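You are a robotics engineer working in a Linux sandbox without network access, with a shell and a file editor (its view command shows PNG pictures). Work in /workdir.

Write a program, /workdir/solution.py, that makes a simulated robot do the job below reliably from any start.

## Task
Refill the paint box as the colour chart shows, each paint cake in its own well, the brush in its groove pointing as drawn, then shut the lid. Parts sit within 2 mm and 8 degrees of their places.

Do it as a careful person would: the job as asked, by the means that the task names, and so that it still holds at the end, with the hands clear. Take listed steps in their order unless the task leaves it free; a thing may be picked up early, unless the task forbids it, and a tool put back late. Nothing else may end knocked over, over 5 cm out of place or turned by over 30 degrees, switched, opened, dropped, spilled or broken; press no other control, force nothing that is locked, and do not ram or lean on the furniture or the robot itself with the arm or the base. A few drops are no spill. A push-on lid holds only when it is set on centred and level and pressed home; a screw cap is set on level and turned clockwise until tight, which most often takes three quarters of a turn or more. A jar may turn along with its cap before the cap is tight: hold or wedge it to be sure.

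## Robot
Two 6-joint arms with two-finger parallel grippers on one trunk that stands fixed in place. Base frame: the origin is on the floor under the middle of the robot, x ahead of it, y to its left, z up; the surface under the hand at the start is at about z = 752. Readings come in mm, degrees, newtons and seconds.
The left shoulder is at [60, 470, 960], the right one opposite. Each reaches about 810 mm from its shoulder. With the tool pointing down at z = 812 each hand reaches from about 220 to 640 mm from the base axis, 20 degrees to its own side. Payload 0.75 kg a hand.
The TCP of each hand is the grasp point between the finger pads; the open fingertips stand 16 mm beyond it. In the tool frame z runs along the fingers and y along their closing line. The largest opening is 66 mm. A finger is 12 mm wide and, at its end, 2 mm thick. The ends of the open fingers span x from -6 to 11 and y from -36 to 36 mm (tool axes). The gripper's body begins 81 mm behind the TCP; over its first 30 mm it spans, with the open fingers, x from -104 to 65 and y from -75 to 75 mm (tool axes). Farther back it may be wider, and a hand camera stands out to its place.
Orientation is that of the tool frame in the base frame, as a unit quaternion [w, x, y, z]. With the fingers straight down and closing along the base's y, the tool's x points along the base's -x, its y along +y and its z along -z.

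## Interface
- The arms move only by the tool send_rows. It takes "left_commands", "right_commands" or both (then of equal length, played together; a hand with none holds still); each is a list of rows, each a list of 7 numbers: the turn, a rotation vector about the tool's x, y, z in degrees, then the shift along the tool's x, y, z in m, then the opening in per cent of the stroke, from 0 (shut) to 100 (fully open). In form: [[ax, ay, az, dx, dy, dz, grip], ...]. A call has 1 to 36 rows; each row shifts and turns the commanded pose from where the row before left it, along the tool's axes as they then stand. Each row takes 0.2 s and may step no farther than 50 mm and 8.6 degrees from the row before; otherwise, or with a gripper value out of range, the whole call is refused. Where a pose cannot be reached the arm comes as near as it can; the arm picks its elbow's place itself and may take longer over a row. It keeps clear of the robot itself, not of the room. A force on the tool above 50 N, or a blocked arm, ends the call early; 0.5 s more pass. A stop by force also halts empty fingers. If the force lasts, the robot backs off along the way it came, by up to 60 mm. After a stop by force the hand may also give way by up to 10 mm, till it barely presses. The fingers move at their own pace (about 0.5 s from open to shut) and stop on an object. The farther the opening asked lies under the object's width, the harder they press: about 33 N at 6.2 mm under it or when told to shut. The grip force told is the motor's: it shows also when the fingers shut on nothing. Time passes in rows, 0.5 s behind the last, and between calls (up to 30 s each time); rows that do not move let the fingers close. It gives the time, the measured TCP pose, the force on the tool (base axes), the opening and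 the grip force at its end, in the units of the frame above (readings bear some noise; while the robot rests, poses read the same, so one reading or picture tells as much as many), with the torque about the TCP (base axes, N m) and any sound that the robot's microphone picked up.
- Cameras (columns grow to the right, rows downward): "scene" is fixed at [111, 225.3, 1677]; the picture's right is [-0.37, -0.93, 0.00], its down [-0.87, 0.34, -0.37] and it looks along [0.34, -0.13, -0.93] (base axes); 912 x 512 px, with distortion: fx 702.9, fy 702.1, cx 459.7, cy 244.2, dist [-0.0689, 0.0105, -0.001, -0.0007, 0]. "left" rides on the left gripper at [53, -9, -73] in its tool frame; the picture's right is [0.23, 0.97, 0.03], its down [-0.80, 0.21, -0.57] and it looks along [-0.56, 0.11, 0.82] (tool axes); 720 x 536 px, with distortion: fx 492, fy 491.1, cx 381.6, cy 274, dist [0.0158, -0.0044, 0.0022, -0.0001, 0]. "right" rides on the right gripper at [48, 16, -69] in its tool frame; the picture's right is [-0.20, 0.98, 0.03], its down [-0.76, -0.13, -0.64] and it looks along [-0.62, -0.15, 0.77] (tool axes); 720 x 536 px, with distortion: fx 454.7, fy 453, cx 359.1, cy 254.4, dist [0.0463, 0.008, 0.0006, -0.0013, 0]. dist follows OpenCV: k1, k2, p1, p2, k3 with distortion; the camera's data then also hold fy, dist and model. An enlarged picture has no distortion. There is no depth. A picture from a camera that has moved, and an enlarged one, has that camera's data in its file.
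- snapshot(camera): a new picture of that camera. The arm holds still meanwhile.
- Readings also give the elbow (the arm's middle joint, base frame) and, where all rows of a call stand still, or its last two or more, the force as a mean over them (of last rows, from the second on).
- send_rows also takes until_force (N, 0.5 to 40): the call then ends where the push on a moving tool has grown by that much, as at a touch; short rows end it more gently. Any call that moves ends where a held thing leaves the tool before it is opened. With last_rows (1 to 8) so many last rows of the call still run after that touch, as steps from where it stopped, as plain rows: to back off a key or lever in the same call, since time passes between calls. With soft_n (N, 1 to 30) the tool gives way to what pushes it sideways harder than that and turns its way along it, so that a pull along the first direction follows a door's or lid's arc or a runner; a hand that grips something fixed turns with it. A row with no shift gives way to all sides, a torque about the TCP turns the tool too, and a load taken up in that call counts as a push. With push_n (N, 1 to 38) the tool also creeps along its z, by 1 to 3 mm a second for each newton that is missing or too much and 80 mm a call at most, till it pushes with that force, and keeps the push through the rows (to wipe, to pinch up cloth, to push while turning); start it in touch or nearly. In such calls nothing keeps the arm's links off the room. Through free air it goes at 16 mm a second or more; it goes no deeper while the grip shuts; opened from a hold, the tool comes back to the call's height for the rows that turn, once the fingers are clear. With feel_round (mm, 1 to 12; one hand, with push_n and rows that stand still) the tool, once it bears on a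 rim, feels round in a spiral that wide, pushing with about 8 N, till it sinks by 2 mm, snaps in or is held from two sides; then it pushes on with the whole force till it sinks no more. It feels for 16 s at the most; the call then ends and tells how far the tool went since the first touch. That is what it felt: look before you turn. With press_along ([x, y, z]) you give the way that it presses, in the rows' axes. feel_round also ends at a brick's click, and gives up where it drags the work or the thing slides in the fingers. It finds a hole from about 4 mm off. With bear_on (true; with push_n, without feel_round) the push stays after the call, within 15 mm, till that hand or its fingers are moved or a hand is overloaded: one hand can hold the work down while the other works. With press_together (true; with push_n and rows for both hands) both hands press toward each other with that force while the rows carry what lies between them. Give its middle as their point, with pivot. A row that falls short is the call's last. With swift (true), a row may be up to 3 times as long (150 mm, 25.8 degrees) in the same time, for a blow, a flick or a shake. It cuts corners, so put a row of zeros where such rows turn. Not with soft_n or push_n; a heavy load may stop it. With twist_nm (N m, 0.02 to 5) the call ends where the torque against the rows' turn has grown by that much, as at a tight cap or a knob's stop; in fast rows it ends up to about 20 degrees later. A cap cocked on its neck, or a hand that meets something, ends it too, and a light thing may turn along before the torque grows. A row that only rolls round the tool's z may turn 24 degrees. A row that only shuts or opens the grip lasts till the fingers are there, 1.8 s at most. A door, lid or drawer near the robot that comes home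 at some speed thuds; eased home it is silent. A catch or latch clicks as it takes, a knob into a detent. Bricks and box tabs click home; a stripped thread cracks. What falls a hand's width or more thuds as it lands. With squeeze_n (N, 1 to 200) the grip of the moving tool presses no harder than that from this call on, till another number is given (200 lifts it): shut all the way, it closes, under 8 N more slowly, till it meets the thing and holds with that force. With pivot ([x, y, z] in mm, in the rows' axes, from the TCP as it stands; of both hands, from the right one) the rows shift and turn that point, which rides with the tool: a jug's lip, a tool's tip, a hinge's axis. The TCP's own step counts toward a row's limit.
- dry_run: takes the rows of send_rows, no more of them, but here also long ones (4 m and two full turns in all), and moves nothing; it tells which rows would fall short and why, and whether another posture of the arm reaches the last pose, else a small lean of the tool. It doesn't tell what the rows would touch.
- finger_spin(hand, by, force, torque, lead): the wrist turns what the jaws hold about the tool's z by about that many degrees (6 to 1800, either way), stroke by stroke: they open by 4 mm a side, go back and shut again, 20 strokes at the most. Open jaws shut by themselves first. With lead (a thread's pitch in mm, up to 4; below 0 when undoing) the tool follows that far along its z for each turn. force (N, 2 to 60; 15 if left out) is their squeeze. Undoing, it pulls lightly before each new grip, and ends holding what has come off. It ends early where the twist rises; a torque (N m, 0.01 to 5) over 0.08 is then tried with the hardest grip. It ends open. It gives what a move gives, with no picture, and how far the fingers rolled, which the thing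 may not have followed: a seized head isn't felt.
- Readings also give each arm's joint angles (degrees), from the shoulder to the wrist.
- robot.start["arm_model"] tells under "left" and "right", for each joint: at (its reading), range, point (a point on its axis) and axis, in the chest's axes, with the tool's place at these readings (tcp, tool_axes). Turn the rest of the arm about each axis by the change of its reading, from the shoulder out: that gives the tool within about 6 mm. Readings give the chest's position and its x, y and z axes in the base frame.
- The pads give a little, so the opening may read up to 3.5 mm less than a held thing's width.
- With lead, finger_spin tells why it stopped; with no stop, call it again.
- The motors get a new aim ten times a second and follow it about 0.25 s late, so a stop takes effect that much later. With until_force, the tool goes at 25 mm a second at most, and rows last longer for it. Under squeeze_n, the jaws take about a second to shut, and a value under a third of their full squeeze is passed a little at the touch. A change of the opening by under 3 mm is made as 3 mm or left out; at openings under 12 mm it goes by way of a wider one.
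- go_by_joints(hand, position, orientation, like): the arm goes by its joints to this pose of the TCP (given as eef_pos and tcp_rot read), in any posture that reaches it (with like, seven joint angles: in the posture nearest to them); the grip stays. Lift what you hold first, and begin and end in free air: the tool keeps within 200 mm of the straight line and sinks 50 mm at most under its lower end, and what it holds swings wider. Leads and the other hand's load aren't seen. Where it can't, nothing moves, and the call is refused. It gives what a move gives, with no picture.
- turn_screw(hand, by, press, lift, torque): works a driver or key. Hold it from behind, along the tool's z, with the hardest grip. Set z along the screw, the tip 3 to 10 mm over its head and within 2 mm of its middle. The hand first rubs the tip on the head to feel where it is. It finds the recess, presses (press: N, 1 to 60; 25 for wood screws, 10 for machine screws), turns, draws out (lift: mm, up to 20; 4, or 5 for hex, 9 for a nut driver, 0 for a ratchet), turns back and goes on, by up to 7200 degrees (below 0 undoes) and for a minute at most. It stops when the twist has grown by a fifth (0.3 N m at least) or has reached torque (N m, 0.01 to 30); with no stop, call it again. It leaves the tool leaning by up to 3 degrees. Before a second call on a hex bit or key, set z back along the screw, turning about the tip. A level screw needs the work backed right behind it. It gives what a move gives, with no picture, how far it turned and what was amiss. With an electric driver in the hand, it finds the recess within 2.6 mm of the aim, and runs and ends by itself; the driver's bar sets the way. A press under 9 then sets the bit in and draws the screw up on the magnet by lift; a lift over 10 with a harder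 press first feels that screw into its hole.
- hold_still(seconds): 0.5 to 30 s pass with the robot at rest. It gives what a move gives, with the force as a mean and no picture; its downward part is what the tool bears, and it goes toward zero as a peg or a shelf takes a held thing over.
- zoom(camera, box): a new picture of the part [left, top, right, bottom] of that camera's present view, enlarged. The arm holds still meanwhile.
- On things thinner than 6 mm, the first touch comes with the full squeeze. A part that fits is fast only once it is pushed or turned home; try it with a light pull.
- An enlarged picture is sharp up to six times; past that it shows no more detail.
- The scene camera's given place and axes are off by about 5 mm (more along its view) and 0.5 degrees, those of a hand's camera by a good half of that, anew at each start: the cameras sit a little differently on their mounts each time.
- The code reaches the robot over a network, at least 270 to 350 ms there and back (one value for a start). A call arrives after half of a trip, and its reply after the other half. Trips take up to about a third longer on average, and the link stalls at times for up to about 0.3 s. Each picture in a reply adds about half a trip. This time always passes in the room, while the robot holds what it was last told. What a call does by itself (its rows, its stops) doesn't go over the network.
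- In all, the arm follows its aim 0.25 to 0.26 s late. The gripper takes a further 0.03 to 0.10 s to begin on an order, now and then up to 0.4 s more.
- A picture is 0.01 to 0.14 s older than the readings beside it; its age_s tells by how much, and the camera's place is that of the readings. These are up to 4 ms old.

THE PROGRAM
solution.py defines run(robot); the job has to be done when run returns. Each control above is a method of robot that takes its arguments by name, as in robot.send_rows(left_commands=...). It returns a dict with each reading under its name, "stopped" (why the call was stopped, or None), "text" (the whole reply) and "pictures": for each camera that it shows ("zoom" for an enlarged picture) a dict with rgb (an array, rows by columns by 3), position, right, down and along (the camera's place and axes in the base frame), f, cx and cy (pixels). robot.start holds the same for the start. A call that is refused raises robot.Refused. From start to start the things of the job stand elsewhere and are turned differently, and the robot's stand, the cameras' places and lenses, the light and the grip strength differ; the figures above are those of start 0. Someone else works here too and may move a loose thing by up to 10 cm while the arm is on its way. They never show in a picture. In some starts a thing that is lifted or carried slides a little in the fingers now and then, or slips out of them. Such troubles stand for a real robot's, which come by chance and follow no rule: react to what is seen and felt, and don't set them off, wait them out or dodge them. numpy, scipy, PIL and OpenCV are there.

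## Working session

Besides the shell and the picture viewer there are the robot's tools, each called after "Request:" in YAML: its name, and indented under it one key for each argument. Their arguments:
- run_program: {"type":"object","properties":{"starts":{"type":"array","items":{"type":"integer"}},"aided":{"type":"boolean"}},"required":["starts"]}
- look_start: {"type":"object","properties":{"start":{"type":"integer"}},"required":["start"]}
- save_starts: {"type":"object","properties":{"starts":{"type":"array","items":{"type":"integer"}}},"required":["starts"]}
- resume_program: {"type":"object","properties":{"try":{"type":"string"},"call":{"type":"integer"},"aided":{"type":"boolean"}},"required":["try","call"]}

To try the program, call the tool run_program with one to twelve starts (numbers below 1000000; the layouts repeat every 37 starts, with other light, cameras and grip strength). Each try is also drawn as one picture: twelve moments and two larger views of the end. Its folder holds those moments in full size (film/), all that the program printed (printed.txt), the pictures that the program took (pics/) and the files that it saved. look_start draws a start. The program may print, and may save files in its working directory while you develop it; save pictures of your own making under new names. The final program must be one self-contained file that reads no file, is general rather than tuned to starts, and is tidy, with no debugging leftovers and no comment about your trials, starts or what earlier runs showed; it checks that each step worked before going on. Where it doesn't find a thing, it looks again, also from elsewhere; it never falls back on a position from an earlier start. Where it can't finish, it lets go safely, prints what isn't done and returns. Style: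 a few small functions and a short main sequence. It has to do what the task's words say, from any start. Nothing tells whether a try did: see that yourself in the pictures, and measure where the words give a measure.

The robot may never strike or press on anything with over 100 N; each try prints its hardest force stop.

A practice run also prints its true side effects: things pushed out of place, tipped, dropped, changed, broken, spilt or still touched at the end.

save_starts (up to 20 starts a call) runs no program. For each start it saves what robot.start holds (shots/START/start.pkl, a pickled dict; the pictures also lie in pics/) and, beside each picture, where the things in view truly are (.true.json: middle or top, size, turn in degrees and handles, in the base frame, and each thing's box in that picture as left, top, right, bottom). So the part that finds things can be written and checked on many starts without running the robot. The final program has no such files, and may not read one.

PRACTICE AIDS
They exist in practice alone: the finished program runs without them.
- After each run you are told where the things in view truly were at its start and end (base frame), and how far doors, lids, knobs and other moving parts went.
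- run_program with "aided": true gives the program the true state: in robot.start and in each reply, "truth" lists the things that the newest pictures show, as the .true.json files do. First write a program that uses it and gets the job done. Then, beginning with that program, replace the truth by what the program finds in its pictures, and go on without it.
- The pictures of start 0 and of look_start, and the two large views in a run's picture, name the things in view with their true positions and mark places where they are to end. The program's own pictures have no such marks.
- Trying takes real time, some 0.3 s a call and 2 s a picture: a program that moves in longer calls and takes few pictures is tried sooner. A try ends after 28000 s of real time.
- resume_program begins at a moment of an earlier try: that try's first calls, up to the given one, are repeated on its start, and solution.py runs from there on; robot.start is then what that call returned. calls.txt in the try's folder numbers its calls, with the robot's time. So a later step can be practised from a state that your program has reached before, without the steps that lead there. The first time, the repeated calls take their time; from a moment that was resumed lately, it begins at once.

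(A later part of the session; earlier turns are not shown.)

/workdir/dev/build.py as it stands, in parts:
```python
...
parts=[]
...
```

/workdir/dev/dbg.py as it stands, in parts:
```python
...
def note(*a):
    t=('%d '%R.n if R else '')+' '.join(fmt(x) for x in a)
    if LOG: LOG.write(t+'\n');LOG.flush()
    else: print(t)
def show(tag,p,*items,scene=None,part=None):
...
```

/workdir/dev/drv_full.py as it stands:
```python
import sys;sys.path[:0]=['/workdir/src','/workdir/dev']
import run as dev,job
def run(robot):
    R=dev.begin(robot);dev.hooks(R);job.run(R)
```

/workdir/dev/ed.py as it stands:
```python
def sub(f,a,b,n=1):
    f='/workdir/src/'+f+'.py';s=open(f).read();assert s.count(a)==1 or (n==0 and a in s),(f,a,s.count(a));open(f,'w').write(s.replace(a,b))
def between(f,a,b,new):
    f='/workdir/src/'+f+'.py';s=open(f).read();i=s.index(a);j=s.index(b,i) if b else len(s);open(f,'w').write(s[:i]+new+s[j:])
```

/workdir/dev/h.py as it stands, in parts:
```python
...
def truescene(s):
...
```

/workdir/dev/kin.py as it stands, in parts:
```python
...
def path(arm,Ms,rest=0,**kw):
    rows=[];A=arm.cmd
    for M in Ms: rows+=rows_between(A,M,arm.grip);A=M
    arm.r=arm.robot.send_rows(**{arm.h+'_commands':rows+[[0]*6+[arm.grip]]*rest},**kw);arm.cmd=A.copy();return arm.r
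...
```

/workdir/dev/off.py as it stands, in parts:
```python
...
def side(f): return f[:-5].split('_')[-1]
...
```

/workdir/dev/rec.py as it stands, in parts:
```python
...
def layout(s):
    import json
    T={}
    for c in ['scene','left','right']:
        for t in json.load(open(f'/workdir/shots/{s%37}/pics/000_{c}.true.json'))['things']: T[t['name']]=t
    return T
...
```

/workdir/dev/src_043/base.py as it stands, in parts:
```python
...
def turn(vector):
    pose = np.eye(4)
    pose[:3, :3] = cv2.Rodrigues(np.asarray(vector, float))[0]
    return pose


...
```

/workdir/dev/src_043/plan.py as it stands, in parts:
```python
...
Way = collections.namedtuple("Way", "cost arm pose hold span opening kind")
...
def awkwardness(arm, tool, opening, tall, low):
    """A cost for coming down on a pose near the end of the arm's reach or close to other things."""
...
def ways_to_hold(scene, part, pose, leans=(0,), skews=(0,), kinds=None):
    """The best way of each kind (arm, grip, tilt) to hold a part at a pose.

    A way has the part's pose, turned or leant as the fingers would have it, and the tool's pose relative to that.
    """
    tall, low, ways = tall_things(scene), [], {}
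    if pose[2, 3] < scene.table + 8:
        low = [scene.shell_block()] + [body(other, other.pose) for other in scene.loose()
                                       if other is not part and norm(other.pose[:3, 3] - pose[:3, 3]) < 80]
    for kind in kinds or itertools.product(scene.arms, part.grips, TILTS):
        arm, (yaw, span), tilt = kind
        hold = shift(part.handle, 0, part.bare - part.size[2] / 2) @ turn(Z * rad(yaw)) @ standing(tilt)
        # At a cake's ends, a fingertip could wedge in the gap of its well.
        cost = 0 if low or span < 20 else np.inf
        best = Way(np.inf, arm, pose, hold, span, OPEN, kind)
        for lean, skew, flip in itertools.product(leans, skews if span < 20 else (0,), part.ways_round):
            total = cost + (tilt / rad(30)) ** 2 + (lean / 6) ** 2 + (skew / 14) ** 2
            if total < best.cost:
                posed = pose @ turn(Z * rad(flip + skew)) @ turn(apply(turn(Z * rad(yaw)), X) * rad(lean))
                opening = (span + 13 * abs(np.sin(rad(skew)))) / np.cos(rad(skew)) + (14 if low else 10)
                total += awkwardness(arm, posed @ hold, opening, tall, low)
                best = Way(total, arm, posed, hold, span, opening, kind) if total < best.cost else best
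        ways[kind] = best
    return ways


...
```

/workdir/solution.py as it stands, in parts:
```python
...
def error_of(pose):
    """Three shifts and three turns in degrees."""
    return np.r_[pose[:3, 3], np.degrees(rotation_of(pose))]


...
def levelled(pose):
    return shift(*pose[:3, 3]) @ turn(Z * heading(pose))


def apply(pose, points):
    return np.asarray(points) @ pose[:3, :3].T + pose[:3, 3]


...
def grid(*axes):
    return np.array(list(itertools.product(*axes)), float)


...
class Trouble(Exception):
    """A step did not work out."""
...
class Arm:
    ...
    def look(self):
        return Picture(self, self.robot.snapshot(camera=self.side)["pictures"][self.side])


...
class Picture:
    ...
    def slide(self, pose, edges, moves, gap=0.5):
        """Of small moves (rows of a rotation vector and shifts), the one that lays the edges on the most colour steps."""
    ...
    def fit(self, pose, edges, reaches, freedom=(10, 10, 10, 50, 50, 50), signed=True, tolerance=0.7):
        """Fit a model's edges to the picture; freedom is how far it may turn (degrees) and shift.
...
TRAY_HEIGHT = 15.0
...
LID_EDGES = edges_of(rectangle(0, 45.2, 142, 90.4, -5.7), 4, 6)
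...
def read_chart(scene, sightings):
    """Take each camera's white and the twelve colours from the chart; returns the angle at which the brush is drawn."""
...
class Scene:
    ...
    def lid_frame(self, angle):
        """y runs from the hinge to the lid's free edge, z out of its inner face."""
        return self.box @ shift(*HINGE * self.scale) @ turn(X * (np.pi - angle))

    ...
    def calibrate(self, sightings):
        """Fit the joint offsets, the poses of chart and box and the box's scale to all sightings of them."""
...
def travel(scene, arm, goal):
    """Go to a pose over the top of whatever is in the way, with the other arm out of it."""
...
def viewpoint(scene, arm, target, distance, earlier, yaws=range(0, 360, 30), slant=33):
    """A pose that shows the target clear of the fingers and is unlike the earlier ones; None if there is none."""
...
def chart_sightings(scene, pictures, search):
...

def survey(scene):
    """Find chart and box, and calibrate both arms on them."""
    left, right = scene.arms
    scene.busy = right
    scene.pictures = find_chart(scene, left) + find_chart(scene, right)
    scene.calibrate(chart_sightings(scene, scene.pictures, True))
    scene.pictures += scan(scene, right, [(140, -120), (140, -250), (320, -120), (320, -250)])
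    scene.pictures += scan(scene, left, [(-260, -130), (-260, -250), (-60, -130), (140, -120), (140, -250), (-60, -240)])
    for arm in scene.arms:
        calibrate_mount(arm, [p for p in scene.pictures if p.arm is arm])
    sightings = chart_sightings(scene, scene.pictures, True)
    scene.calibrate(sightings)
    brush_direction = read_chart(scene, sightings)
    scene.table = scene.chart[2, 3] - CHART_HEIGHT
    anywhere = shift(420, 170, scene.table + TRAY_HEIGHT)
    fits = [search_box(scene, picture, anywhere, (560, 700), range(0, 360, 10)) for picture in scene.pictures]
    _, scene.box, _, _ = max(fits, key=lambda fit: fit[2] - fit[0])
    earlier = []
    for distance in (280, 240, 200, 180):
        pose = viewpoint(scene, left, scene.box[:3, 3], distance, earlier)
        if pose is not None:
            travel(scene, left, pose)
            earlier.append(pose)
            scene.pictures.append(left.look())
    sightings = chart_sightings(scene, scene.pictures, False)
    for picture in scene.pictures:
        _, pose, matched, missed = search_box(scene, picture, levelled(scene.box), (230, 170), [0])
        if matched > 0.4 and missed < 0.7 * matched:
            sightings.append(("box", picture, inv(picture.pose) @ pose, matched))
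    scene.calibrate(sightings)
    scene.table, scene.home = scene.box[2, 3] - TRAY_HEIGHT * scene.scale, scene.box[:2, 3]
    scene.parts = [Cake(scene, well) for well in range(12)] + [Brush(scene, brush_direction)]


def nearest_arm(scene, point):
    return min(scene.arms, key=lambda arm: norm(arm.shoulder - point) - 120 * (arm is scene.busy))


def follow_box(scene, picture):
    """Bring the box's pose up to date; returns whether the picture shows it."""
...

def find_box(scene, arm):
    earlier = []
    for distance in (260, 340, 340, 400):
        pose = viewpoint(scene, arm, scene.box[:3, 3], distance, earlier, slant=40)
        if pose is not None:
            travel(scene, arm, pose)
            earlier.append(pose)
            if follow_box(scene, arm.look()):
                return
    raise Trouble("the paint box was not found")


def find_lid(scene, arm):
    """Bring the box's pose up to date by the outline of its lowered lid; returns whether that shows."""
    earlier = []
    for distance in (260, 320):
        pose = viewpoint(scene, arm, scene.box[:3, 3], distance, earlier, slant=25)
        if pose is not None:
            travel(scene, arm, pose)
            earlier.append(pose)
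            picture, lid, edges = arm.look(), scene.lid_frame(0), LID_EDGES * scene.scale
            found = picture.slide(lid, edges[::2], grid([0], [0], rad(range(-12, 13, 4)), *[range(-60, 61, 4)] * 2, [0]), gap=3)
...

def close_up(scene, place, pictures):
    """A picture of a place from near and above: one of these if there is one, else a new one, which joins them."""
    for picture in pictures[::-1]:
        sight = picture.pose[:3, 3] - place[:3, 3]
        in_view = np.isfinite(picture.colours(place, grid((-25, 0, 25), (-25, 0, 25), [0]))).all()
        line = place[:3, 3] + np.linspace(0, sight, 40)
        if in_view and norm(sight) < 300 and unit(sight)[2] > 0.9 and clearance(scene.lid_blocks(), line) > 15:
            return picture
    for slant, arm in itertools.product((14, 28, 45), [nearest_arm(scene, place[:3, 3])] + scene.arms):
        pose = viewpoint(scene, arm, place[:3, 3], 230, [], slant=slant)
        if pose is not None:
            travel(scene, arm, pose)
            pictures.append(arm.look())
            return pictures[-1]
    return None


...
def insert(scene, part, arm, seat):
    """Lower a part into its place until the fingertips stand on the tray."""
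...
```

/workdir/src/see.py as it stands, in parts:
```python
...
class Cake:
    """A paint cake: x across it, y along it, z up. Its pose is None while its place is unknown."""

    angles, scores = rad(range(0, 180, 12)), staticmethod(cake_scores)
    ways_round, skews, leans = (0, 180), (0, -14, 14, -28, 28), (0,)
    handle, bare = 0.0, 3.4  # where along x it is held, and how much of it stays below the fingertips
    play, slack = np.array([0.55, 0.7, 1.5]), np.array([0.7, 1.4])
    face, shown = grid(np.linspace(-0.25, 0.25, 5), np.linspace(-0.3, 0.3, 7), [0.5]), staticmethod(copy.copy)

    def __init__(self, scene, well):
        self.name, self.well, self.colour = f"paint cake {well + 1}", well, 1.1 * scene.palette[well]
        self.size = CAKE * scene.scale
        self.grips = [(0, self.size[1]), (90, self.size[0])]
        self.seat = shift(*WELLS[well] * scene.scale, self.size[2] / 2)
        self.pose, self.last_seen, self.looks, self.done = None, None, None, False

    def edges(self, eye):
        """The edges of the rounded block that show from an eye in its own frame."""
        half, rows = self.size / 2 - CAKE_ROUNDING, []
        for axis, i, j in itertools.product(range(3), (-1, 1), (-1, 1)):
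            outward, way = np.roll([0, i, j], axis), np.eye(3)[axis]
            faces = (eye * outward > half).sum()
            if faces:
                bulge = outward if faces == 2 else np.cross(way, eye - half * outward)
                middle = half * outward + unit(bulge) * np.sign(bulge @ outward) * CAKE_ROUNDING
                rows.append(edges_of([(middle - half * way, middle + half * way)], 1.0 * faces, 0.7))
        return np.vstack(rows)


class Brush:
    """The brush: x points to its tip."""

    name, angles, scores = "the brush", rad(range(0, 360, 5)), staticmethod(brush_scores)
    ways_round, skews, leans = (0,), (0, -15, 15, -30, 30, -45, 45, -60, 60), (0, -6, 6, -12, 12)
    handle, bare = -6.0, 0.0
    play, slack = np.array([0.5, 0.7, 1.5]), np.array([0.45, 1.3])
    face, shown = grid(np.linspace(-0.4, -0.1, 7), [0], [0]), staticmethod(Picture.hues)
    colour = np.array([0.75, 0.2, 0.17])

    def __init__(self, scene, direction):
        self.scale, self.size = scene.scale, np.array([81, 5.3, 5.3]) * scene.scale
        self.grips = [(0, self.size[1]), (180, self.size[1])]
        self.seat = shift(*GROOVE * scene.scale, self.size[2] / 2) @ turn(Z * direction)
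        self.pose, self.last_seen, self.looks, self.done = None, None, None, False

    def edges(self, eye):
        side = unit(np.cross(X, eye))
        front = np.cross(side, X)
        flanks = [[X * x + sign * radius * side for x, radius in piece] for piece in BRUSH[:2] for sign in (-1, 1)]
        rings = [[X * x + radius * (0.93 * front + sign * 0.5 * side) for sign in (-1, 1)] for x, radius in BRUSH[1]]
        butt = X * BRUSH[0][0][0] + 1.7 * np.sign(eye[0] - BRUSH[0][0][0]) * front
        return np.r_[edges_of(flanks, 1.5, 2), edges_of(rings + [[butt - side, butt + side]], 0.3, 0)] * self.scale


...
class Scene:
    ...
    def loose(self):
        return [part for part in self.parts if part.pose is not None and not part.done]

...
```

View /workdir/runs/046_start382/film.png

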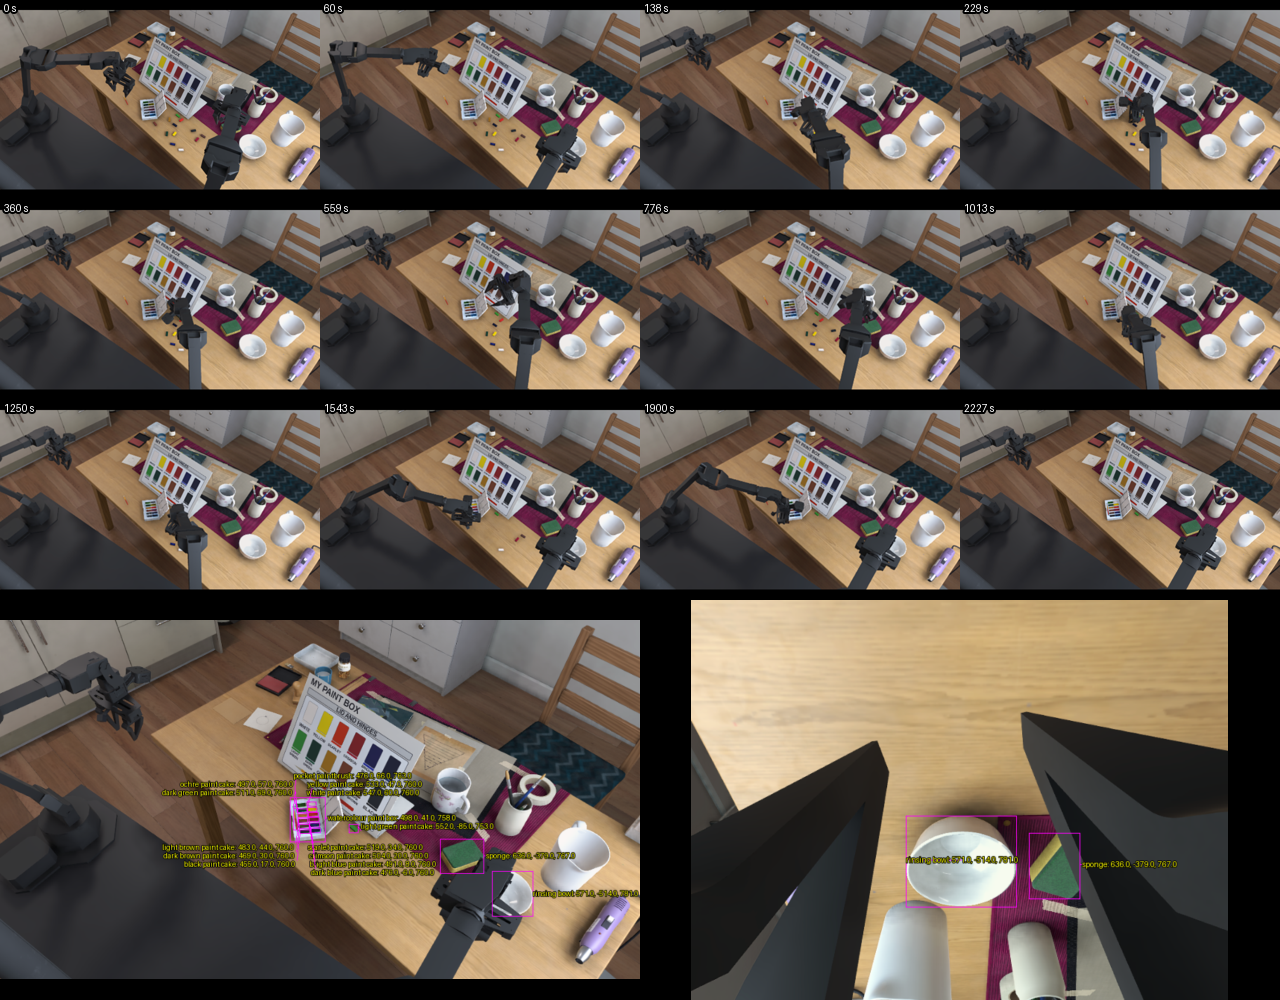

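```bash
cd /workdir && cp -r src dev/src_046 && cp solution.py dev/solution_046.py && cat > /tmp/e.py <<'E'
import sys;sys.path.insert(0,'/workdir/dev')
from ed import *
sub('look','''def survey(scene):
''','''def views(scene, arm, target, distances, slant=33):
    """Pictures of a target from these distances, one by one and each from another side."""
    earlier = []
    for distance in distances:
        pose = viewpoint(scene, arm, target, distance, earlier, slant=slant)
        if pose is not None:
            travel(scene, arm, pose)
            earlier.append(pose)
            yield arm.look()


def study_chart(scene):
    """Read the chart, with further looks at it while some of it has not been seen."""
    for along in (-130, 130, 0, -60, 60):
        with contextlib.suppress(Trouble):
            return read_chart(scene, chart_sightings(scene, scene.pictures, False))
        target = apply(scene.chart, (along, 0, 20))
        scene.pictures += views(scene, nearest_arm(scene, target), target, (340, 280, 220), 70)
    return read_chart(scene, chart_sightings(scene, scene.pictures, True))


def survey(scene):
''')
sub('look','''    sightings = chart_sightings(scene, scene.pictures, True)
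    scene.calibrate(sightings)
    brush_direction = read_chart(scene, sightings)
''','''    scene.calibrate(chart_sightings(scene, scene.pictures, True))
''')
between('look','''    earlier = []
    for distance in (280, 240, 200, 180):''','''    sightings = chart_sightings(scene, scene.pictures, False)
    for picture''','''    scene.pictures += views(scene, left, scene.box[:3, 3], (280, 240, 200, 180))
    brush_direction = study_chart(scene)
''')
between('look','def find_box(','def close_up(','''def find_box(scene, arm):
    if not any(follow_box(scene, picture) for picture in views(scene, arm, scene.box[:3, 3], (260, 340, 340, 400), 40)):
        raise Trouble("the paint box was not found")


def find_lid(scene, arm):
    """Bring the box's pose up to date by the outline of its lowered lid; returns whether that shows."""
    for picture in views(scene, arm, scene.box[:3, 3], (260, 320), 25):
        lid, edges = scene.lid_frame(0), LID_EDGES * scene.scale
        found = picture.slide(lid, edges[::2], grid([0], [0], rad(range(-12, 13, 4)), *[range(-60, 61, 4)] * 2, [0]), gap=3)
        found, matched, missed = picture.fit(found, edges, (5, 3, 2), (3, 1, 5, 10, 10, 2), signed=False, tolerance=2.5)
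        note("  lid", error_of(inv(lid) @ found), matched, missed)
        show("lid", picture, (found, edges), scene=scene)
        if matched > 0.4 and missed < 0.4 * matched and not follow_box(scene, picture):
            scene.box = levelled(found @ inv(lid) @ scene.box)
            scene.box[2, 3] = scene.table + TRAY_HEIGHT * scene.scale
            return True
    return False


''')
E
python /tmp/e.py && cp dev/drv_full.py solution.py && cat dev/run.py
```

```text
import sys,os,pickle,time,traceback,copy,glob
import rec,dbg,job,numpy as np
from job import *
N=['white','yellow','scarlet','crimson','bright blue','dark blue','light green','dark green','ochre','light brown','dark brown','black']
NAMES=[n+' paint cake' for n in N]+['pocket paintbrush']
def begin(robot):
    R=rec.Rec(robot);dbg.R=R;dbg.LOG=open('log.txt','w');return R
def save(sc,tag):
    keep=[(a.robot,a.reply) for a in sc.arms];P=getattr(sc,'pictures',[]);sc.pictures=[];rb=getattr(sc,'robot',None);sc.robot=None
    for a in sc.arms: a.robot=a.reply=None
    pickle.dump(sc,open(f'scene_{tag}.pkl','wb'));sc.pictures=P;sc.robot=rb
    for a,(r,q) in zip(sc.arms,keep): a.robot,a.reply=r,q
    dbg.note('SAVED',tag)
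def load(R,f):
    sc=pickle.load(open('/workdir/runs/'+f,'rb'));sc.robot=R
    for a in sc.arms:
        a.robot=R
        if len(a.trim)==3: a.trim=np.array([a.trim[2]+a.trim[0],a.trim[2]-a.trim[0]])/2
        if a.side+'_joint angles' in R.start: a.read(R.start)
        else: a.read(R.hold_still(seconds=0.5))
    return sc
def truth(R):
    return {t['name']:t for t in R.last.get('truth',[])}
def seated(R,sc,i):
    T=truth(R);b=T.get('watercolour paint box');c=T.get(NAMES[i])
    if not(b and c): return 'unseen'
    B=shift(*b['centre'][:2],b['foot_top_z'][0])@turn(Z*rad(b['yaw']-180))@shift(y=3.2*sc.scale)
    return dbg.fmt(apply(inv(B),c['centre'])-[*sc.parts[i].seat[:2,3],0])+' yaw %d tilt %d box %s %d'%((c['yaw']-b['yaw']+90)%180-90,c['tilt'],b['centre'],b['yaw'])
def start_no(): return int(os.getcwd().split('start')[-1])
def oblique(sc):
    arm=nearest_arm(sc,sc.box[:3,3]);arm.opening=66;earlier=[]
    for d in (170,170,170,170):
        pose=viewpoint(sc,arm,sc.box[:3,3],d,earlier,slant=50)
        if pose is not None: travel(sc,arm,pose);earlier.append(pose);p=arm.look();follow_box(sc,p);show('check',p)
def hooks(R):
    def wrap_(name,before=None,after=None):
        f=getattr(job,name)
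        def g(*a,**k):
            if before: before(*a)
            r=f(*a,**k)
            if after: after(*a)
            return r
        setattr(job,name,g)
    def mark(sc,tag): R.hold_still(seconds=.5);save(sc,tag)
    wrap_('fill',lambda sc,ps:mark(sc,'found' if len(ps)>1 else 'cakes'))
    wrap_('carry',lambda sc,p:save(sc,str(R.n)),lambda sc,p:p.done and dbg.note('RESULT',p.name,seated(R,sc,sc.parts.index(p))))
    wrap_('shut_lid',lambda sc:(brush_seen(R,sc),mark(sc,'full')))

def brush_seen(R,sc):
    b=sc.parts[-1];arm=sc.busy;arm.opening=66;earlier=[];out=[]
    for k in range(2):
        pose=viewpoint(sc,arm,apply(sc.box,(0,-20,0)),170,earlier,slant=25)
        if pose is None: continue
        travel(sc,arm,pose);earlier.append(pose);p=arm.look();follow_box(sc,p)
        q,m,_=fit_part(b,p,sc.box@shift(z=-b.size[2]/2-1.5)@b.seat,9,.7);out.append((inv(sc.box)@q)[:3,3]/sc.scale);show('final',p,(q,outline(b,p,q)),scene=sc)
    dbg.note('BRUSHSEEN',*out)
```

Request:
run_program:
  starts: [382,394,401,404]
  aided: true

```text
start 382: the program ran to its end; ended at 2380 s after 1113 calls; force stops 0; side effects: none; picture: runs/048_start382/film.png
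truly, at the start (base frame, mm): watercolour paint box middle [483.0, 65.0, 758.0], turned 43.0 degrees; light green paint cake middle [546.0, -97.0, 753.0], turned 169.0 degrees; white paint cake middle [374.0, -227.0, 753.0], turned -145.0 degrees; dark green paint cake middle [410.0, -114.0, 753.0], turned -62.0 degrees; yellow paint cake middle [434.0, -147.0, 753.0], turned 89.0 degrees; ochre paint cake middle [496.0, -73.0, 753.0], turned 121.0 degrees; scarlet paint cake middle [531.0, -129.0, 753.0], turned 73.0 degrees; light brown paint cake middle [425.0, -24.0, 753.0], turned -21.0 degrees; crimson paint cake middle [475.0, -263.0, 753.0], turned 85.0 degrees; dark brown paint cake middle [511.0, -280.0, 753.0], turned -4.0 degrees; bright blue paint cake middle [376.0, -174.0, 753.0], turned -158.0 degrees; black paint cake middle [511.0, -220.0, 753.0], turned 48.0 degrees; dark blue paint cake middle [482.0, -118.0, 753.0], turned 175.0 degrees; pocket paintbrush middle [461.0, 221.0, 752.0], turned 60.0 degrees; rinsing bowl middle [571.0, -514.0, 781.0], turned -63.0 degrees; sponge middle [636.0, -379.0, 767.0]
truly, at the end (base frame, mm): watercolour paint box middle [498.0, 37.0, 758.0], turned 43.0 degrees; light green paint cake middle [559.0, -74.0, 753.0], turned 170.0 degrees; white paint cake middle [547.0, 57.0, 760.0], turned 43.0 degrees; dark green paint cake middle [511.0, 67.0, 760.0], turned -137.0 degrees; yellow paint cake middle [532.0, 44.0, 760.0], turned 43.0 degrees; ochre paint cake middle [497.0, 53.0, 760.0], turned 43.0 degrees; scarlet paint cake middle [518.0, 31.0, 760.0], turned -137.0 degrees; light brown paint cake middle [482.0, 40.0, 760.0], turned 43.0 degrees; crimson paint cake middle [504.0, 18.0, 760.0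], turned 43.0 degrees; dark brown paint cake middle [468.0, 26.0, 760.0], turned -137.0 degrees; bright blue paint cake middle [490.0, 4.0, 760.0], turned 43.0 degrees; black paint cake middle [455.0, 14.0, 760.0], turned -137.0 degrees; dark blue paint cake middle [475.0, -9.0, 760.0], turned -137.0 degrees; pocket paintbrush middle [477.0, 63.0, 763.0], turned 43.0 degrees; rinsing bowl middle [571.0, -514.0, 781.0], turned -63.0 degrees; sponge middle [636.0, -379.0, 767.0]
truly, parts that move: paint box lid turns from 0 (shut) to 122 (open) degrees: 122 at the start, 122 to 122 on the way, 122 at the end
Trying again: paint cake 7 was not gripped
Trying again: paint cake 7 was not gripped
Not done: the lid stays open without paint cake 7

start 394: the program ran to its end; ended at 1639 s after 859 calls; force stops 0; side effects: none; picture: runs/048_start394/film.png
truly, at the start (base frame, mm): watercolour paint box middle [418.0, 104.0, 758.0], turned -19.0 degrees; light green paint cake middle [357.0, -224.0, 753.0], turned -135.0 degrees; white paint cake middle [473.0, -60.0, 753.0], turned 59.0 degrees; dark green paint cake middle [417.0, -186.0, 753.0], turned 173.0 degrees; yellow paint cake middle [452.0, -20.0, 753.0], turned -170.0 degrees; ochre paint cake middle [519.0, -127.0, 753.0], turned -83.0 degrees; scarlet paint cake middle [489.0, -26.0, 753.0], turned 137.0 degrees; light brown paint cake middle [383.0, -140.0, 753.0], turned -167.0 degrees; crimson paint cake middle [355.0, -75.0, 753.0], turned 24.0 degrees; dark brown paint cake middle [457.0, -121.0, 753.0], turned -165.0 degrees; bright blue paint cake middle [334.0, 7.0, 753.0], turned -167.0 degrees; black paint cake middle [434.0, -78.0, 753.0], turned 160.0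 degrees; dark blue paint cake middle [392.0, -39.0, 753.0], turned 170.0 degrees; pocket paintbrush middle [430.0, 268.0, 752.0], turned -57.0 degrees; paint box lid middle [394.0, 35.0, 803.0], turned to 122.0 degrees (shut 0.0, open 122.0); colour chart middle [606.0, 139.0, 885.0], turned -87.0 degrees
truly, at the end (base frame, mm): watercolour paint box middle [423.0, 104.0, 758.0], turned -18.0 degrees; plain gift card middle [550.0, 656.0, 750.0], turned -47.0 degrees; bauble card middle [616.0, 535.0, 750.0], turned -83.0 degrees; rinsing bowl middle [647.0, -470.0, 778.0], turned -59.0 degrees; felt pen middle [648.0, 386.0, 757.0], turned -90.0 degrees; pencil middle [667.0, 417.0, 754.0], turned 6.0 degrees; sponge middle [626.0, -296.0, 767.0]
truly, parts that move: paint box lid turns from 0 (shut) to 122 (open) degrees: 122 at the start, -0 to 122 on the way, -0 at the end

start 401: the program ran to its end; ended at 1907 s after 941 calls; force stops 0; side effects: none; picture: runs/048_start401/film.png
truly, at the start (base frame, mm): watercolour paint box middle [458.0, 267.0, 767.0], turned 173.0 degrees; light green paint cake middle [412.0, -82.0, 762.0], turned -70.0 degrees; white paint cake middle [570.0, -109.0, 762.0], turned 179.0 degrees; dark green paint cake middle [478.0, -144.0, 762.0], turned -92.0 degrees; yellow paint cake middle [484.0, 104.0, 762.0], turned 4.0 degrees; ochre paint cake middle [490.0, -41.0, 762.0], turned 47.0 degrees; scarlet paint cake middle [407.0, 66.0, 762.0], turned 147.0 degrees; light brown paint cake middle [537.0, 49.0, 762.0], turned 98.0 degrees; crimson paint cake middle [424.0, -131.0, 762.0], turned -113.0 degrees; dark brown paint cake middle [448.0, 31.0, 762.0], turned -8.0 degrees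; bright blue paint cake middle [491.0, -90.0, 762.0], turned 77.0 degrees; black paint cake middle [534.0, -95.0, 762.0], turned -151.0 degrees; dark blue paint cake middle [564.0, -45.0, 762.0], turned 123.0 degrees; pocket paintbrush middle [471.0, 375.0, 760.0], turned 179.0 degrees; paint box lid middle [468.0, 341.0, 814.0], turned to 122.0 degrees (shut 0.0, open 122.0); colour chart middle [672.0, 198.0, 893.0], turned -89.0 degrees
truly, at the end (base frame, mm): watercolour paint box middle [460.0, 254.0, 767.0], turned 172.0 degrees; paint box lid middle [460.0, 251.0, 780.0], turned to -0.0 degrees (shut 0.0, open 122.0)
truly, parts that move: paint box lid turns from 0 (shut) to 122 (open) degrees: 122 at the start, -0 to 122 on the way, -0 at the end
Trying again: paint cake 12 is not where it was
Trying again: the brush was not gripped

start 404: the program ran to its end; ended at 1209 s after 644 calls; force stops 0; side effects: none; picture: runs/048_start404/film.png
truly, at the start (base frame, mm): watercolour paint box middle [363.0, 312.0, 761.0], turned 89.0 degrees; light green paint cake middle [391.0, 100.0, 756.0], turned 55.0 degrees; white paint cake middle [379.0, 177.0, 756.0], turned -98.0 degrees; dark green paint cake middle [435.0, 189.0, 756.0], turned 19.0 degrees; yellow paint cake middle [365.0, 9.0, 756.0], turned -124.0 degrees; ochre paint cake middle [463.0, 101.0, 756.0], turned 74.0 degrees; scarlet paint cake middle [287.0, 163.0, 756.0], turned 111.0 degrees; light brown paint cake middle [402.0, -33.0, 756.0], turned 171.0 degrees; crimson paint cake middle [415.0, 40.0, 756.0], turned -161.0 degrees; dark brown paint cake middle [503.0, 71.0, 756.0], turned -52.0 degrees; bright blue paint cake middle [350.0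, 142.0, 756.0], turned 94.0 degrees; black paint cake middle [358.0, -56.0, 756.0], turned -30.0 degrees; dark blue paint cake middle [305.0, 75.0, 756.0], turned -135.0 degrees; pocket paintbrush middle [253.0, 472.0, 755.0], turned 138.0 degrees; paint box lid middle [436.0, 311.0, 808.0], turned to 122.0 degrees (shut 0.0, open 122.0); colour chart middle [538.0, 339.0, 888.0], turned -80.0 degrees
truly, at the end (base frame, mm): watercolour paint box middle [367.0, 313.0, 761.0], turned 88.0 degrees; paint box lid middle [365.0, 313.0, 775.0], turned to -0.0 degrees (shut 0.0, open 122.0); colour chart middle [538.0, 339.0, 888.0], turned -80.0 degrees; felt pen middle [549.0, 589.0, 760.0], turned -83.0 degrees; pencil middle [550.0, 630.0, 758.0], turned -7.0 degrees
truly, parts that move: paint box lid turns from 0 (shut) to 122 (open) degrees: 122 at the start, -0 to 122 on the way, -0 at the end
```

```bash
cd /workdir && grep -n "CARRY\|TROUBLE\|ROOM\|slid" runs/048_start382/log.txt | cut -c1-130 | uniq -f1 | head -70; awk '/CARRY paint cake 7/{c++} c==1' runs/048_start382/log.txt | awk '{print} /TROUBLE/{exit}' | cut -c1-120
```

```text
44:59 CARRY paint cake 10 2.31 left 11.16 -22.00 True [0.00 0.00 -166.00] 1.78 0.54
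80:96 CARRY paint cake 9 2.94 right 26.09 -22.00 False [0.00 -0.00 180.00] 0.81 0.54
96:118 CARRY paint cake 9 0.27 left 11.16 -11.00 True [0.00 0.00 180.00] 0.13 0.13
127:150 CARRY paint cake 7 7.76 right 26.09 11.00 False [-0.00 -21.94 178.66] 10.84 0.13
203:227 TROUBLE paint cake 7 was not gripped
221:241 CARRY paint cake 7 7.57 right 26.09 11.00 False [-0.00 -21.94 178.66] 10.47 0.13
242:264 TROUBLE paint cake 7 was not gripped
342:379 CARRY paint cake 6 2.38 right 11.16 0.00 False [0.00 0.00 0.00] 0.12 0.09
380:423 CARRY paint cake 6 0.27 left 11.16 -11.00 True [0.00 0.00 180.00] 0.13 0.14
411:456 CARRY paint cake 8 2.31 right 26.09 0.00 False [-0.00 0.00 0.00] 0.00 0.09
447:499 CARRY paint cake 8 0.27 left 11.16 -11.00 True [0.00 0.00 0.00] 0.13 0.13
493:543 CARRY paint cake 3 3.12 right 11.16 11.00 False [-0.00 0.00 166.00] 1.13 0.13
517:574 CARRY paint cake 3 0.48 left 11.16 -11.00 True [0.00 0.00 0.00] 0.13 0.35
551:609 CARRY paint cake 2 3.09 right 26.09 0.00 False [0.00 -0.00 0.00] 0.00 0.09
566:631 CARRY paint cake 2 1.04 left 11.16 -11.00 True [0.00 0.00 -0.00] 0.13 0.91
607:670 CARRY paint cake 5 2.98 right 26.09 0.00 False [0.00 0.00 0.00] 0.00 0.09
622:692 CARRY paint cake 5 0.93 left 11.16 -11.00 True [0.00 0.00 0.00] 0.13 0.80
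660:732 CARRY paint cake 12 2.31 right 11.16 0.00 False [0.00 0.00 -0.00] 0.00 0.09
676:755 CARRY paint cake 12 0.27 left 11.16 -11.00 True [0.00 0.00 180.00] 0.13 0.13
715:799 CARRY paint cake 1 3.12 right 26.09 0.00 False [-0.00 -0.00 0.00] 0.00 0.09
731:822 CARRY paint cake 1 1.08 left 11.16 -22.00 True [0.00 0.00 0.00] 0.54 0.54
765:858 CARRY paint cake 4 3.12 right 11.16 0.00 False [0.00 0.00 0.00] 0.00 0.09
780:879 CARRY paint cake 4 1.08 left 11.16 -22.00 True [0.00 0.00 180.00] 0.54 0.54
815:919 CARRY paint cake 11 2.31 right 26.09 0.00 False [0.00 0.00 0.00] 0.00 0.09
830:941 CARRY paint cake 11 0.27 left 11.16 -11.00 True [0.00 0.00 0.00] 0.13 0.13
912:1070 CARRY the brush 0.74 left 5.12 0.00 True [0.00 0.00 -0.00] 0.00 0.74
150 CARRY paint cake 7 7.76 right 26.09 11.00 False [-0.00 -21.94 178.66] 10.84 0.13
153   track [-0.46 -0.17 -0.34 -0.56] 0.61 0.39 0.12 0.83
153   box [-1.07 0.77 -0.68 0.00 0.00 0.31] 0.03 0.12 1.00
153   BOX SEARCH [119.82 -118.03 -34.55 0.65 0.54 35.76] 0.11 0.89 0.34
155   track [0.19 -0.46 0.22 0.16] 0.65 0.35 0.23 1.03
156    settle [0.55 -0.50 0.84 -0.21 -0.03 0.07]
157    press 0.10 [0.10 -0.10 6.70] 41.20
157   felt 0.63 0.56 [0.65 -0.48 1.84 -0.20 -0.04 0.06]
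158   track [-0.16 -0.01 0.03 -0.03] 0.73 0.27 0.23 0.86
160    settle [0.73 -0.12 2.16 0.17 -0.13 -0.24]
161    settle [0.40 -0.46 1.96 -0.13 0.02 -0.17]
162    settle [-0.23 -0.53 2.16 -0.07 0.13 -0.08]
163    settle [0.25 -0.22 1.96 0.06 -0.22 0.04]
164    settle [-0.48 0.17 1.86 0.00 0.17 -0.08]
165    settle [0.12 0.04 1.86 -0.05 -0.02 0.01]
166    settle [0.05 0.28 1.96 0.10 0.07 -0.10]
167    settle [0.55 0.26 1.86 0.12 -0.18 -0.01]
168    settle [0.36 0.22 1.86 0.12 -0.18 0.00]
169    settle [-0.36 0.54 1.96 0.21 -0.01 -0.07]
170   track [0.36 -0.41 0.03 0.03] 0.78 0.22 0.20 0.83
171    settle [1.01 -0.70 1.96 -0.16 -0.40 0.09]
172    settle [1.00 -0.14 1.97 0.02 -0.32 -0.01]
173    settle [-0.12 0.17 1.66 -0.00 -0.19 0.02]
174    settle [0.31 0.78 1.77 0.11 -0.28 0.02]
175    settle [0.36 0.33 1.66 -0.03 -0.20 -0.12]
176    settle [-0.69 0.61 1.87 -0.01 -0.02 0.14]
177    settle [-0.72 -0.35 1.65 -0.16 0.12 -0.57]
178    settle [0.12 0.35 1.86 -0.01 -0.01 -0.58]
179    settle [-0.07 0.04 1.86 0.10 -0.15 -0.50]
180    settle [-0.08 0.43 1.86 -0.03 -0.11 -0.28]
181   track [0.05 -0.05 0.05 0.02] 0.74 0.26 0.25 0.82
182    settle [-0.11 0.47 1.85 0.11 -0.17 -0.06]
183    settle [0.18 1.36 1.55 0.11 -0.09 0.00]
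184    settle [0.03 0.63 1.55 0.12 -0.13 0.05]
185    settle [0.53 -0.24 1.94 -0.11 -0.18 -0.31]
186    settle [0.22 -0.39 1.94 0.15 -0.01 -0.39]
187    settle [0.25 -0.24 2.05 0.24 -0.17 -0.20]
188    settle [-0.32 -0.39 1.74 0.02 -0.01 -0.08]
189    settle [0.69 -0.11 1.85 0.12 -0.41 -0.02]
190    settle [-0.88 0.14 1.84 0.16 -0.09 -0.10]
191    settle [-0.65 0.38 1.84 0.08 -0.06 -0.00]
192   track [0.12 0.12 0.04 -0.08] 0.78 0.22 0.21 0.82
193    re-anchor [-0.10 0.28 -0.24 0.38 0.07 -0.98]
193    settle [-0.12 -0.16 1.64 0.05 -0.10 -0.67]
195    settle [1.62 0.27 1.77 0.25 0.08 -0.11]
196    settle [0.76 0.19 1.86 0.02 -0.04 -0.15]
197    settle [-0.33 0.40 1.56 -0.15 -0.06 0.32]
198    settle [-0.11 -0.03 1.65 0.14 0.31 -0.51]
199    settle [0.31 0.01 1.56 -0.16 -0.24 0.50]
200    settle [0.69 1.43 1.87 0.51 -0.08 -0.38]
201    settle [0.83 0.21 1.76 0.09 -0.53 0.22]
202    settle [-1.01 0.13 1.65 0.17 0.19 -0.25]
203    settle [0.32 -0.31 1.65 -0.06 -0.28 0.17]
204   track [-0.06 0.04 0.01 -0.02] 0.80 0.20 0.25 0.83
205    settle [0.43 0.42 1.78 0.21 -0.16 -0.19]
206    settle [0.40 0.52 1.79 0.09 -0.22 0.20]
207    settle [0.32 0.57 1.78 0.20 -0.17 -0.38]
208    settle [0.56 0.39 1.68 0.02 -0.29 0.04]
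209    settle [0.09 0.89 1.78 0.31 -0.30 -0.04]
210    settle [-0.57 -1.10 1.57 -0.01 -0.02 0.10]
211    settle [-0.77 -1.02 1.56 -0.00 0.05 -0.49]
212    settle [-0.69 -0.89 1.57 -0.05 -0.03 -0.21]
213    settle [-0.00 0.22 1.68 0.15 -0.28 -0.00]
214    settle [-0.58 -0.56 1.67 -0.17 -0.05 0.09]
215   track [0.11 0.08 0.03 0.02] 0.80 0.20 0.25 0.80
216    settle [-0.12 0.94 1.67 0.25 -0.16 0.19]
217    settle [-0.21 -0.81 1.65 -0.20 -0.09 -0.21]
218    settle [-0.43 -0.28 1.76 -0.04 -0.03 -0.21]
219    settle [0.15 0.39 1.66 0.17 -0.26 -0.12]
220    settle [-0.38 -0.76 1.65 0.04 -0.15 -0.15]
221    settle [0.07 -0.15 1.86 0.09 -0.36 0.02]
222    settle [-1.14 0.12 1.96 0.20 0.06 -0.03]
223    settle [-1.45 -1.37 1.65 -0.23 0.22 0.03]
224    settle [-0.55 -1.39 1.35 -0.37 -0.04 0.05]
225    settle [-0.41 -0.32 1.46 0.00 -0.10 0.08]
227   shut 16.00 26.09 [1.04 0.00 -1.87]
227 TROUBLE paint cake 7 was not gripped
```

```bash
cd /workdir && awk '/CARRY the brush/{c++} c>=1' runs/048_start401/log.txt | awk '{print} /TROUBLE/{exit}' | cut -c1-120;  grep  "CARRY the brush\|shut" runs/048_start401/log.txt | tail -6
```

```text
833 CARRY the brush 19.30 left 5.43 -40.00 False [-12.69 -7.33 59.69] 32.82 1.78
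835   box [-2.47 -0.07 0.22 0.17 0.01 -0.36] 0.98 0.02 0.03
835 ROOM [-0.00 -20.00 0.00]
837    settle [0.28 -0.64 -0.90 0.35 -0.05 -0.07]
838    press 5.54 [-0.70 0.80 7.90] 0.00
843   box [0.10 -0.17 0.13 -0.08 0.29 0.10] 0.50 0.34 0.02
843   slid [0.08 -20.18 0.13]
845   track [0.02 0.07 -0.37 -0.19] 0.92 0.08 0.19 0.32
845   box [-0.07 -0.41 0.18 -0.05 -0.19 -0.04] 0.31 0.24 0.03
845   BOX SEARCH [-0.07 10.23 0.25 -0.32 -0.14 -0.10] 0.62 0.01 0.03
847   track [-0.39 -0.34 0.06 -0.65] 0.61 0.20 0.25 0.36
848    settle [0.86 -0.50 -0.92 -0.18 -0.21 -0.21]
849    press 0.99 [-2.20 1.70 6.60] 28.00
849   felt -1.11 -0.02 [0.78 -0.50 2.60 -0.17 -0.21 -0.28]
850   track [-0.07 0.12 -0.00 0.15] 0.58 0.20 0.18 0.59
853   shut 0.00 5.43 [0.35 -0.00 -4.33]
853 TROUBLE the brush was not gripped
833 CARRY the brush 19.30 left 5.43 -40.00 False [-12.69 -7.33 59.69] 32.82 1.78
853   shut 0.00 5.43 [0.35 -0.00 -4.33]
865 CARRY the brush 8.31 left 5.43 32.00 False [-0.00 0.00 45.00] 11.48 1.14
876   shut 4.00 5.43 [0.89 -0.00 -0.78]
886 CARRY the brush 0.00 left 5.43 0.00 True [0.00 0.00 0.00] 0.00 0.00
896   shut 4.00 5.43 [1.11 0.00 -0.38]
```

```bash
cd /workdir && nproc && cat > /tmp/cmp.py <<'E'
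import sys;sys.path.insert(0,'/workdir/dev')
from h import *
for s in (12,382,31,401):
    t=rec.layout(s)
    print(s,sorted((round(v['centre'][0]),round(v['centre'][1]),round(v['yaw'])) for k,v in t.items() if 'cake' in k))
    print('  ',[(k,np.round(t[k]['centre']),t[k]['yaw']) for k in ('watercolour paint box','pocket paintbrush','colour chart') if k in t])
E
python /tmp/cmp.py; grep -n "def layout" -A12 dev/rec.py; ls shots | tr '\n' ' '
```

```text
2
12 [(374, -227, -145), (376, -174, -158), (410, -114, -62), (425, -24, -21), (434, -147, 89), (475, -263, 85), (482, -118, 175), (496, -73, 121), (511, -280, -4), (511, -220, 48), (531, -129, 73), (546, -97, 169)]
   [('watercolour paint box', array([483.00,  65.00, 758.00]), 43.0), ('pocket paintbrush', array([461.00, 221.00, 752.00]), 60.0), ('colour chart', array([677.00,  35.00, 885.00]), -100.0)]
382 [(374, -227, -145), (376, -174, -158), (410, -114, -62), (425, -24, -21), (434, -147, 89), (475, -263, 85), (482, -118, 175), (496, -73, 121), (511, -280, -4), (511, -220, 48), (531, -129, 73), (546, -97, 169)]
   [('watercolour paint box', array([483.00,  65.00, 758.00]), 43.0), ('pocket paintbrush', array([461.00, 221.00, 752.00]), 60.0), ('colour chart', array([677.00,  35.00, 885.00]), -100.0)]
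31 [(407, 65, 147), (412, -82, -70), (424, -131, -113), (448, 31, -8), (478, -144, -92), (484, 104, 4), (490, -41, 47), (491, -90, 77), (534, -95, -151), (537, 49, 98), (564, -45, 123), (570, -109, 179)]
   [('watercolour paint box', array([458.00, 267.00, 767.00]), 173.0), ('pocket paintbrush', array([471.00, 375.00, 760.00]), 179.0), ('colour chart', array([672.00, 198.00, 893.00]), -89.0)]
401 [(407, 65, 147), (412, -82, -70), (424, -131, -113), (448, 31, -8), (478, -144, -92), (484, 104, 4), (490, -41, 47), (491, -90, 77), (534, -95, -151), (537, 49, 98), (564, -45, 123), (570, -109, 179)]
   [('watercolour paint box', array([458.00, 267.00, 767.00]), 173.0), ('pocket paintbrush', array([471.00, 375.00, 760.00]), 179.0), ('colour chart', array([672.00, 198.00, 893.00]), -89.0)]
42:def layout(s):
43-    import json
44-    T={}
45-    for c in ['scene','left','right']:
46-        for t in json.load(open(f'/workdir/shots/{s%37}/pics/000_{c}.true.json'))['things']: T[t['name']]=t
47-    return T
48-def changes(d,tol=2):
49-    last={}
50-    for i,(n,k,r) in enumerate(records(d)):
51-        if isinstance(r,str): continue
52-        if 'left_eef_pos' in r: mv=r
53-        for t in r.get('truth',[]):
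54-            o=last.get(t['name']);last[t['name']]=(i,t)
0 1 10 11 12 121 13 14 15 16 17 18 19 2 20 21 22 23 24 25 26 27 28 29 3 30 31 32 33 34 35 36 37 370 372 373 374 375 377 378 379 38 381 382 394 399 4 401 404 47 5 6 7 74 8 84 9 
```

```bash
cd /workdir && cat > /tmp/e.py <<'E'
import sys;sys.path.insert(0,'/workdir/dev')
from ed import *
between('plan','''            if total < best.cost:
                posed''','''                best = Way(total''','''            touch, slope = (span + 13 * abs(np.sin(rad(skew)))) / np.cos(rad(skew)), abs(np.sin(rad(lean)))
            opening = touch + (14 if low else 10)
            # A leaning hand stands on one fingertip, and the other one must not pass over the part.
            if total < best.cost and max(part.bare, slope * opening / 2) + slope * touch / 2 < part.highest_grip:
                posed = pose @ turn(Z * rad(flip + skew)) @ turn(apply(turn(Z * rad(yaw)), X) * rad(lean))
                total += awkwardness(arm, posed @ hold, opening, tall, low)
''')
sub('see','''    ways_round, skews, leans = (0, 180), (0, -14, 14, -28, 28), (0,)''','''    ways_round, skews, leans, highest_grip = (0, 180), (0, -14, 14, -28, 28), (0,), 5.3''')
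sub('see','''    ways_round, skews, leans = (0,), (0, -15, 15, -30, 30, -45, 45, -60, 60), (0, -6, 6, -12, 12)''','''    ways_round, skews, leans, highest_grip = (0,), (0, -15, 15, -30, 30, -45, 45, -60, 60), (0, -6, 6, -12, 12), 2.7''')
E
grep -c highest_grip src/plan.py || python /tmp/e.py; grep -n highest_grip src/*.py
cat > dev/costs.py <<'E'
from h import *
for m in (job,see,base): m.note=lambda *a:None
for s in map(int,sys.argv[1:]):
    sc=truescene(s);sc.home=sc.box[:2,3].copy();out=[];t0=time.time()
    for p in sorted(sc.loose()[:-1],key=lambda p:norm((p.pose-sc.box)[:3,3]))+sc.parts[-1:]:
        if p.pose is None: continue
        w=min(ways_to_hold(sc,p,p.pose,(0,-7,7,-14,14),p.skews).values(),key=lambda w:w.cost)
        put=min(x.cost for x in ways_to_hold(sc,p,sc.box@p.seat,p.leans).values())
        if w.cost>4 or put>6:
            keep=[q.done for q in sc.parts]
            for q in sc.parts[:-1]: q.done=q is not p
            alone=min(x.cost for x in ways_to_hold(sc,p,p.pose,(0,-7,7,-14,14),p.skews).values())
            for q,k in zip(sc.parts,keep): q.done=k
            out.append('%s take %.1f alone %.1f put %.1f'%(p.name[-5:],w.cost,alone,put))
        p.done=True
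    print(s,'; '.join(out),flush=True)
E
(python dev/costs.py $(seq 0 18) > /tmp/a.txt & python dev/costs.py $(seq 19 36) > /tmp/b.txt; wait); cat /tmp/a.txt /tmp/b.txt
```

```text
0
src/plan.py:132:            if total < best.cost and max(part.bare, slope * opening / 2) + slope * touch / 2 < part.highest_grip:
src/see.py:166:    ways_round, skews, leans, highest_grip = (0, 180), (0, -14, 14, -28, 28), (0,), 5.3
src/see.py:195:    ways_round, skews, leans, highest_grip = (0,), (0, -15, 15, -30, 30, -45, 45, -60, 60), (0, -6, 6, -12, 12), 2.7
0 
1 
2 ake 9 take 7.6 alone 7.6 put 0.0
3 
4 
5 
6 
7 
8 
9 
19 
20 
21 
22 
23 
24 
25 
26 
27 
28 
29 ke 12 take 4.4 alone 4.4 put 0.0
30 
31 brush take inf alone inf put 0.0
32 
33 
34 
35 
36 Traceback (most recent call last):
  File "/workdir/dev/costs.py", line 4, in <module>
    sc=truescene(s);sc.home=sc.box[:2,3].copy();out=[];t0=time.time()
  File "/workdir/dev/h.py", line 13, in truescene
    sc=Scene(R);t=rec.layout(s);b=t['watercolour paint box'];c=t['colour chart']
                                                               ~^^^^^^^^^^^^^^^^
KeyError: 'colour chart'
```

```bash
cd /workdir && (python dev/costs.py 11 12 13 14 > /tmp/a.txt & python dev/costs.py 15 16 17 18 > /tmp/b.txt; wait); cat /tmp/a.txt /tmp/b.txt; ls runs/048_start382/*.pkl runs/048_start401/*.pkl | tr '\n' ' '; ls runs/*start{10,47,84,121}/scene_found.pkl
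```

```text
11 
12 
13 
15 
runs/048_start382/meta.pkl runs/048_start382/rec.pkl runs/048_start382/scene_1070.pkl runs/048_start382/scene_118.pkl runs/048_start382/scene_150.pkl runs/048_start382/scene_241.pkl runs/048_start382/scene_379.pkl runs/048_start382/scene_423.pkl runs/048_start382/scene_456.pkl runs/048_start382/scene_499.pkl runs/048_start382/scene_543.pkl runs/048_start382/scene_574.pkl runs/048_start382/scene_59.pkl runs/048_start382/scene_609.pkl runs/048_start382/scene_631.pkl runs/048_start382/scene_670.pkl runs/048_start382/scene_692.pkl runs/048_start382/scene_732.pkl runs/048_start382/scene_755.pkl runs/048_start382/scene_799.pkl runs/048_start382/scene_822.pkl runs/048_start382/scene_858.pkl runs/048_start382/scene_879.pkl runs/048_start382/scene_919.pkl runs/048_start382/scene_941.pkl runs/048_start382/scene_96.pkl runs/048_start382/scene_cakes.pkl runs/048_start382/scene_found.pkl runs/048_start401/meta.pkl runs/048_start401/rec.pkl runs/048_start401/scene_122.pkl runs/048_start401/scene_154.pkl runs/048_start401/scene_203.pkl runs/048_start401/scene_254.pkl runs/048_start401/scene_307.pkl runs/048_start401/scene_334.pkl runs/048_start401/scene_396.pkl runs/048_start401/scene_418.pkl runs/048_start401/scene_472.pkl runs/048_start401/scene_493.pkl runs/048_start401/scene_533.pkl runs/048_start401/scene_550.pkl runs/048_start401/scene_571.pkl runs/048_start401/scene_615.pkl runs/048_start401/scene_636.pkl runs/048_start401/scene_689.pkl runs/048_start401/scene_712.pkl runs/048_start401/scene_769.pkl runs/048_start401/scene_77.pkl runs/048_start401/scene_795.pkl runs/048_start401/scene_833.pkl runs/048_start401/scene_865.pkl runs/048_start401/scene_886.pkl runs/048_start401/scene_cakes.pkl runs/048_start401/scene_found.pkl runs/048_start401/scene_full.pkl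 runs/036_start10/scene_found.pkl
runs/037_start10/scene_found.pkl
runs/037_start47/scene_found.pklTraceback (most recent call last):
  File "/workdir/dev/costs.py", line 4, in <module>
    sc=truescene(s);sc.home=sc.box[:2,3].copy();out=[];t0=time.time()
  File "/workdir/dev/h.py", line 13, in truescene
    sc=Scene(R);t=rec.layout(s);b=t['watercolour paint box'];c=t['colour chart']
                                                               ~^^^^^^^^^^^^^^^^
KeyError: 'colour chart'
Traceback (most recent call last):
  File "/workdir/dev/costs.py", line 4, in <module>
    sc=truescene(s);sc.home=sc.box[:2,3].copy();out=[];t0=time.time()
  File "/workdir/dev/h.py", line 13, in truescene
    sc=Scene(R);t=rec.layout(s);b=t['watercolour paint box'];c=t['colour chart']
                                                               ~^^^^^^^^^^^^^^^^
KeyError: 'colour chart'
ls: cannot access 'runs/*start84/scene_found.pkl': No such file or directory
ls: cannot access 'runs/*start121/scene_found.pkl': No such file or directory
```

```bash
cd /workdir && python - <<'E'
import cv2,glob,numpy as np
fs=[sorted(glob.glob('runs/048_start382/dbg/0153*'))[0],sorted(glob.glob('runs/048_start382/dbg/0158*'))[0],sorted(glob.glob('runs/048_start401/dbg/0845*'))[0],sorted(glob.glob('runs/048_start401/dbg/0850*'))[0]]
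ims=[cv2.resize(cv2.imread(f),(720,536),interpolation=cv2.INTER_AREA) for f in fs]
cv2.imwrite('v.png',np.vstack([np.hstack(ims[:2]),np.hstack(ims[2:])]))
E
```

```text
(no output)
```

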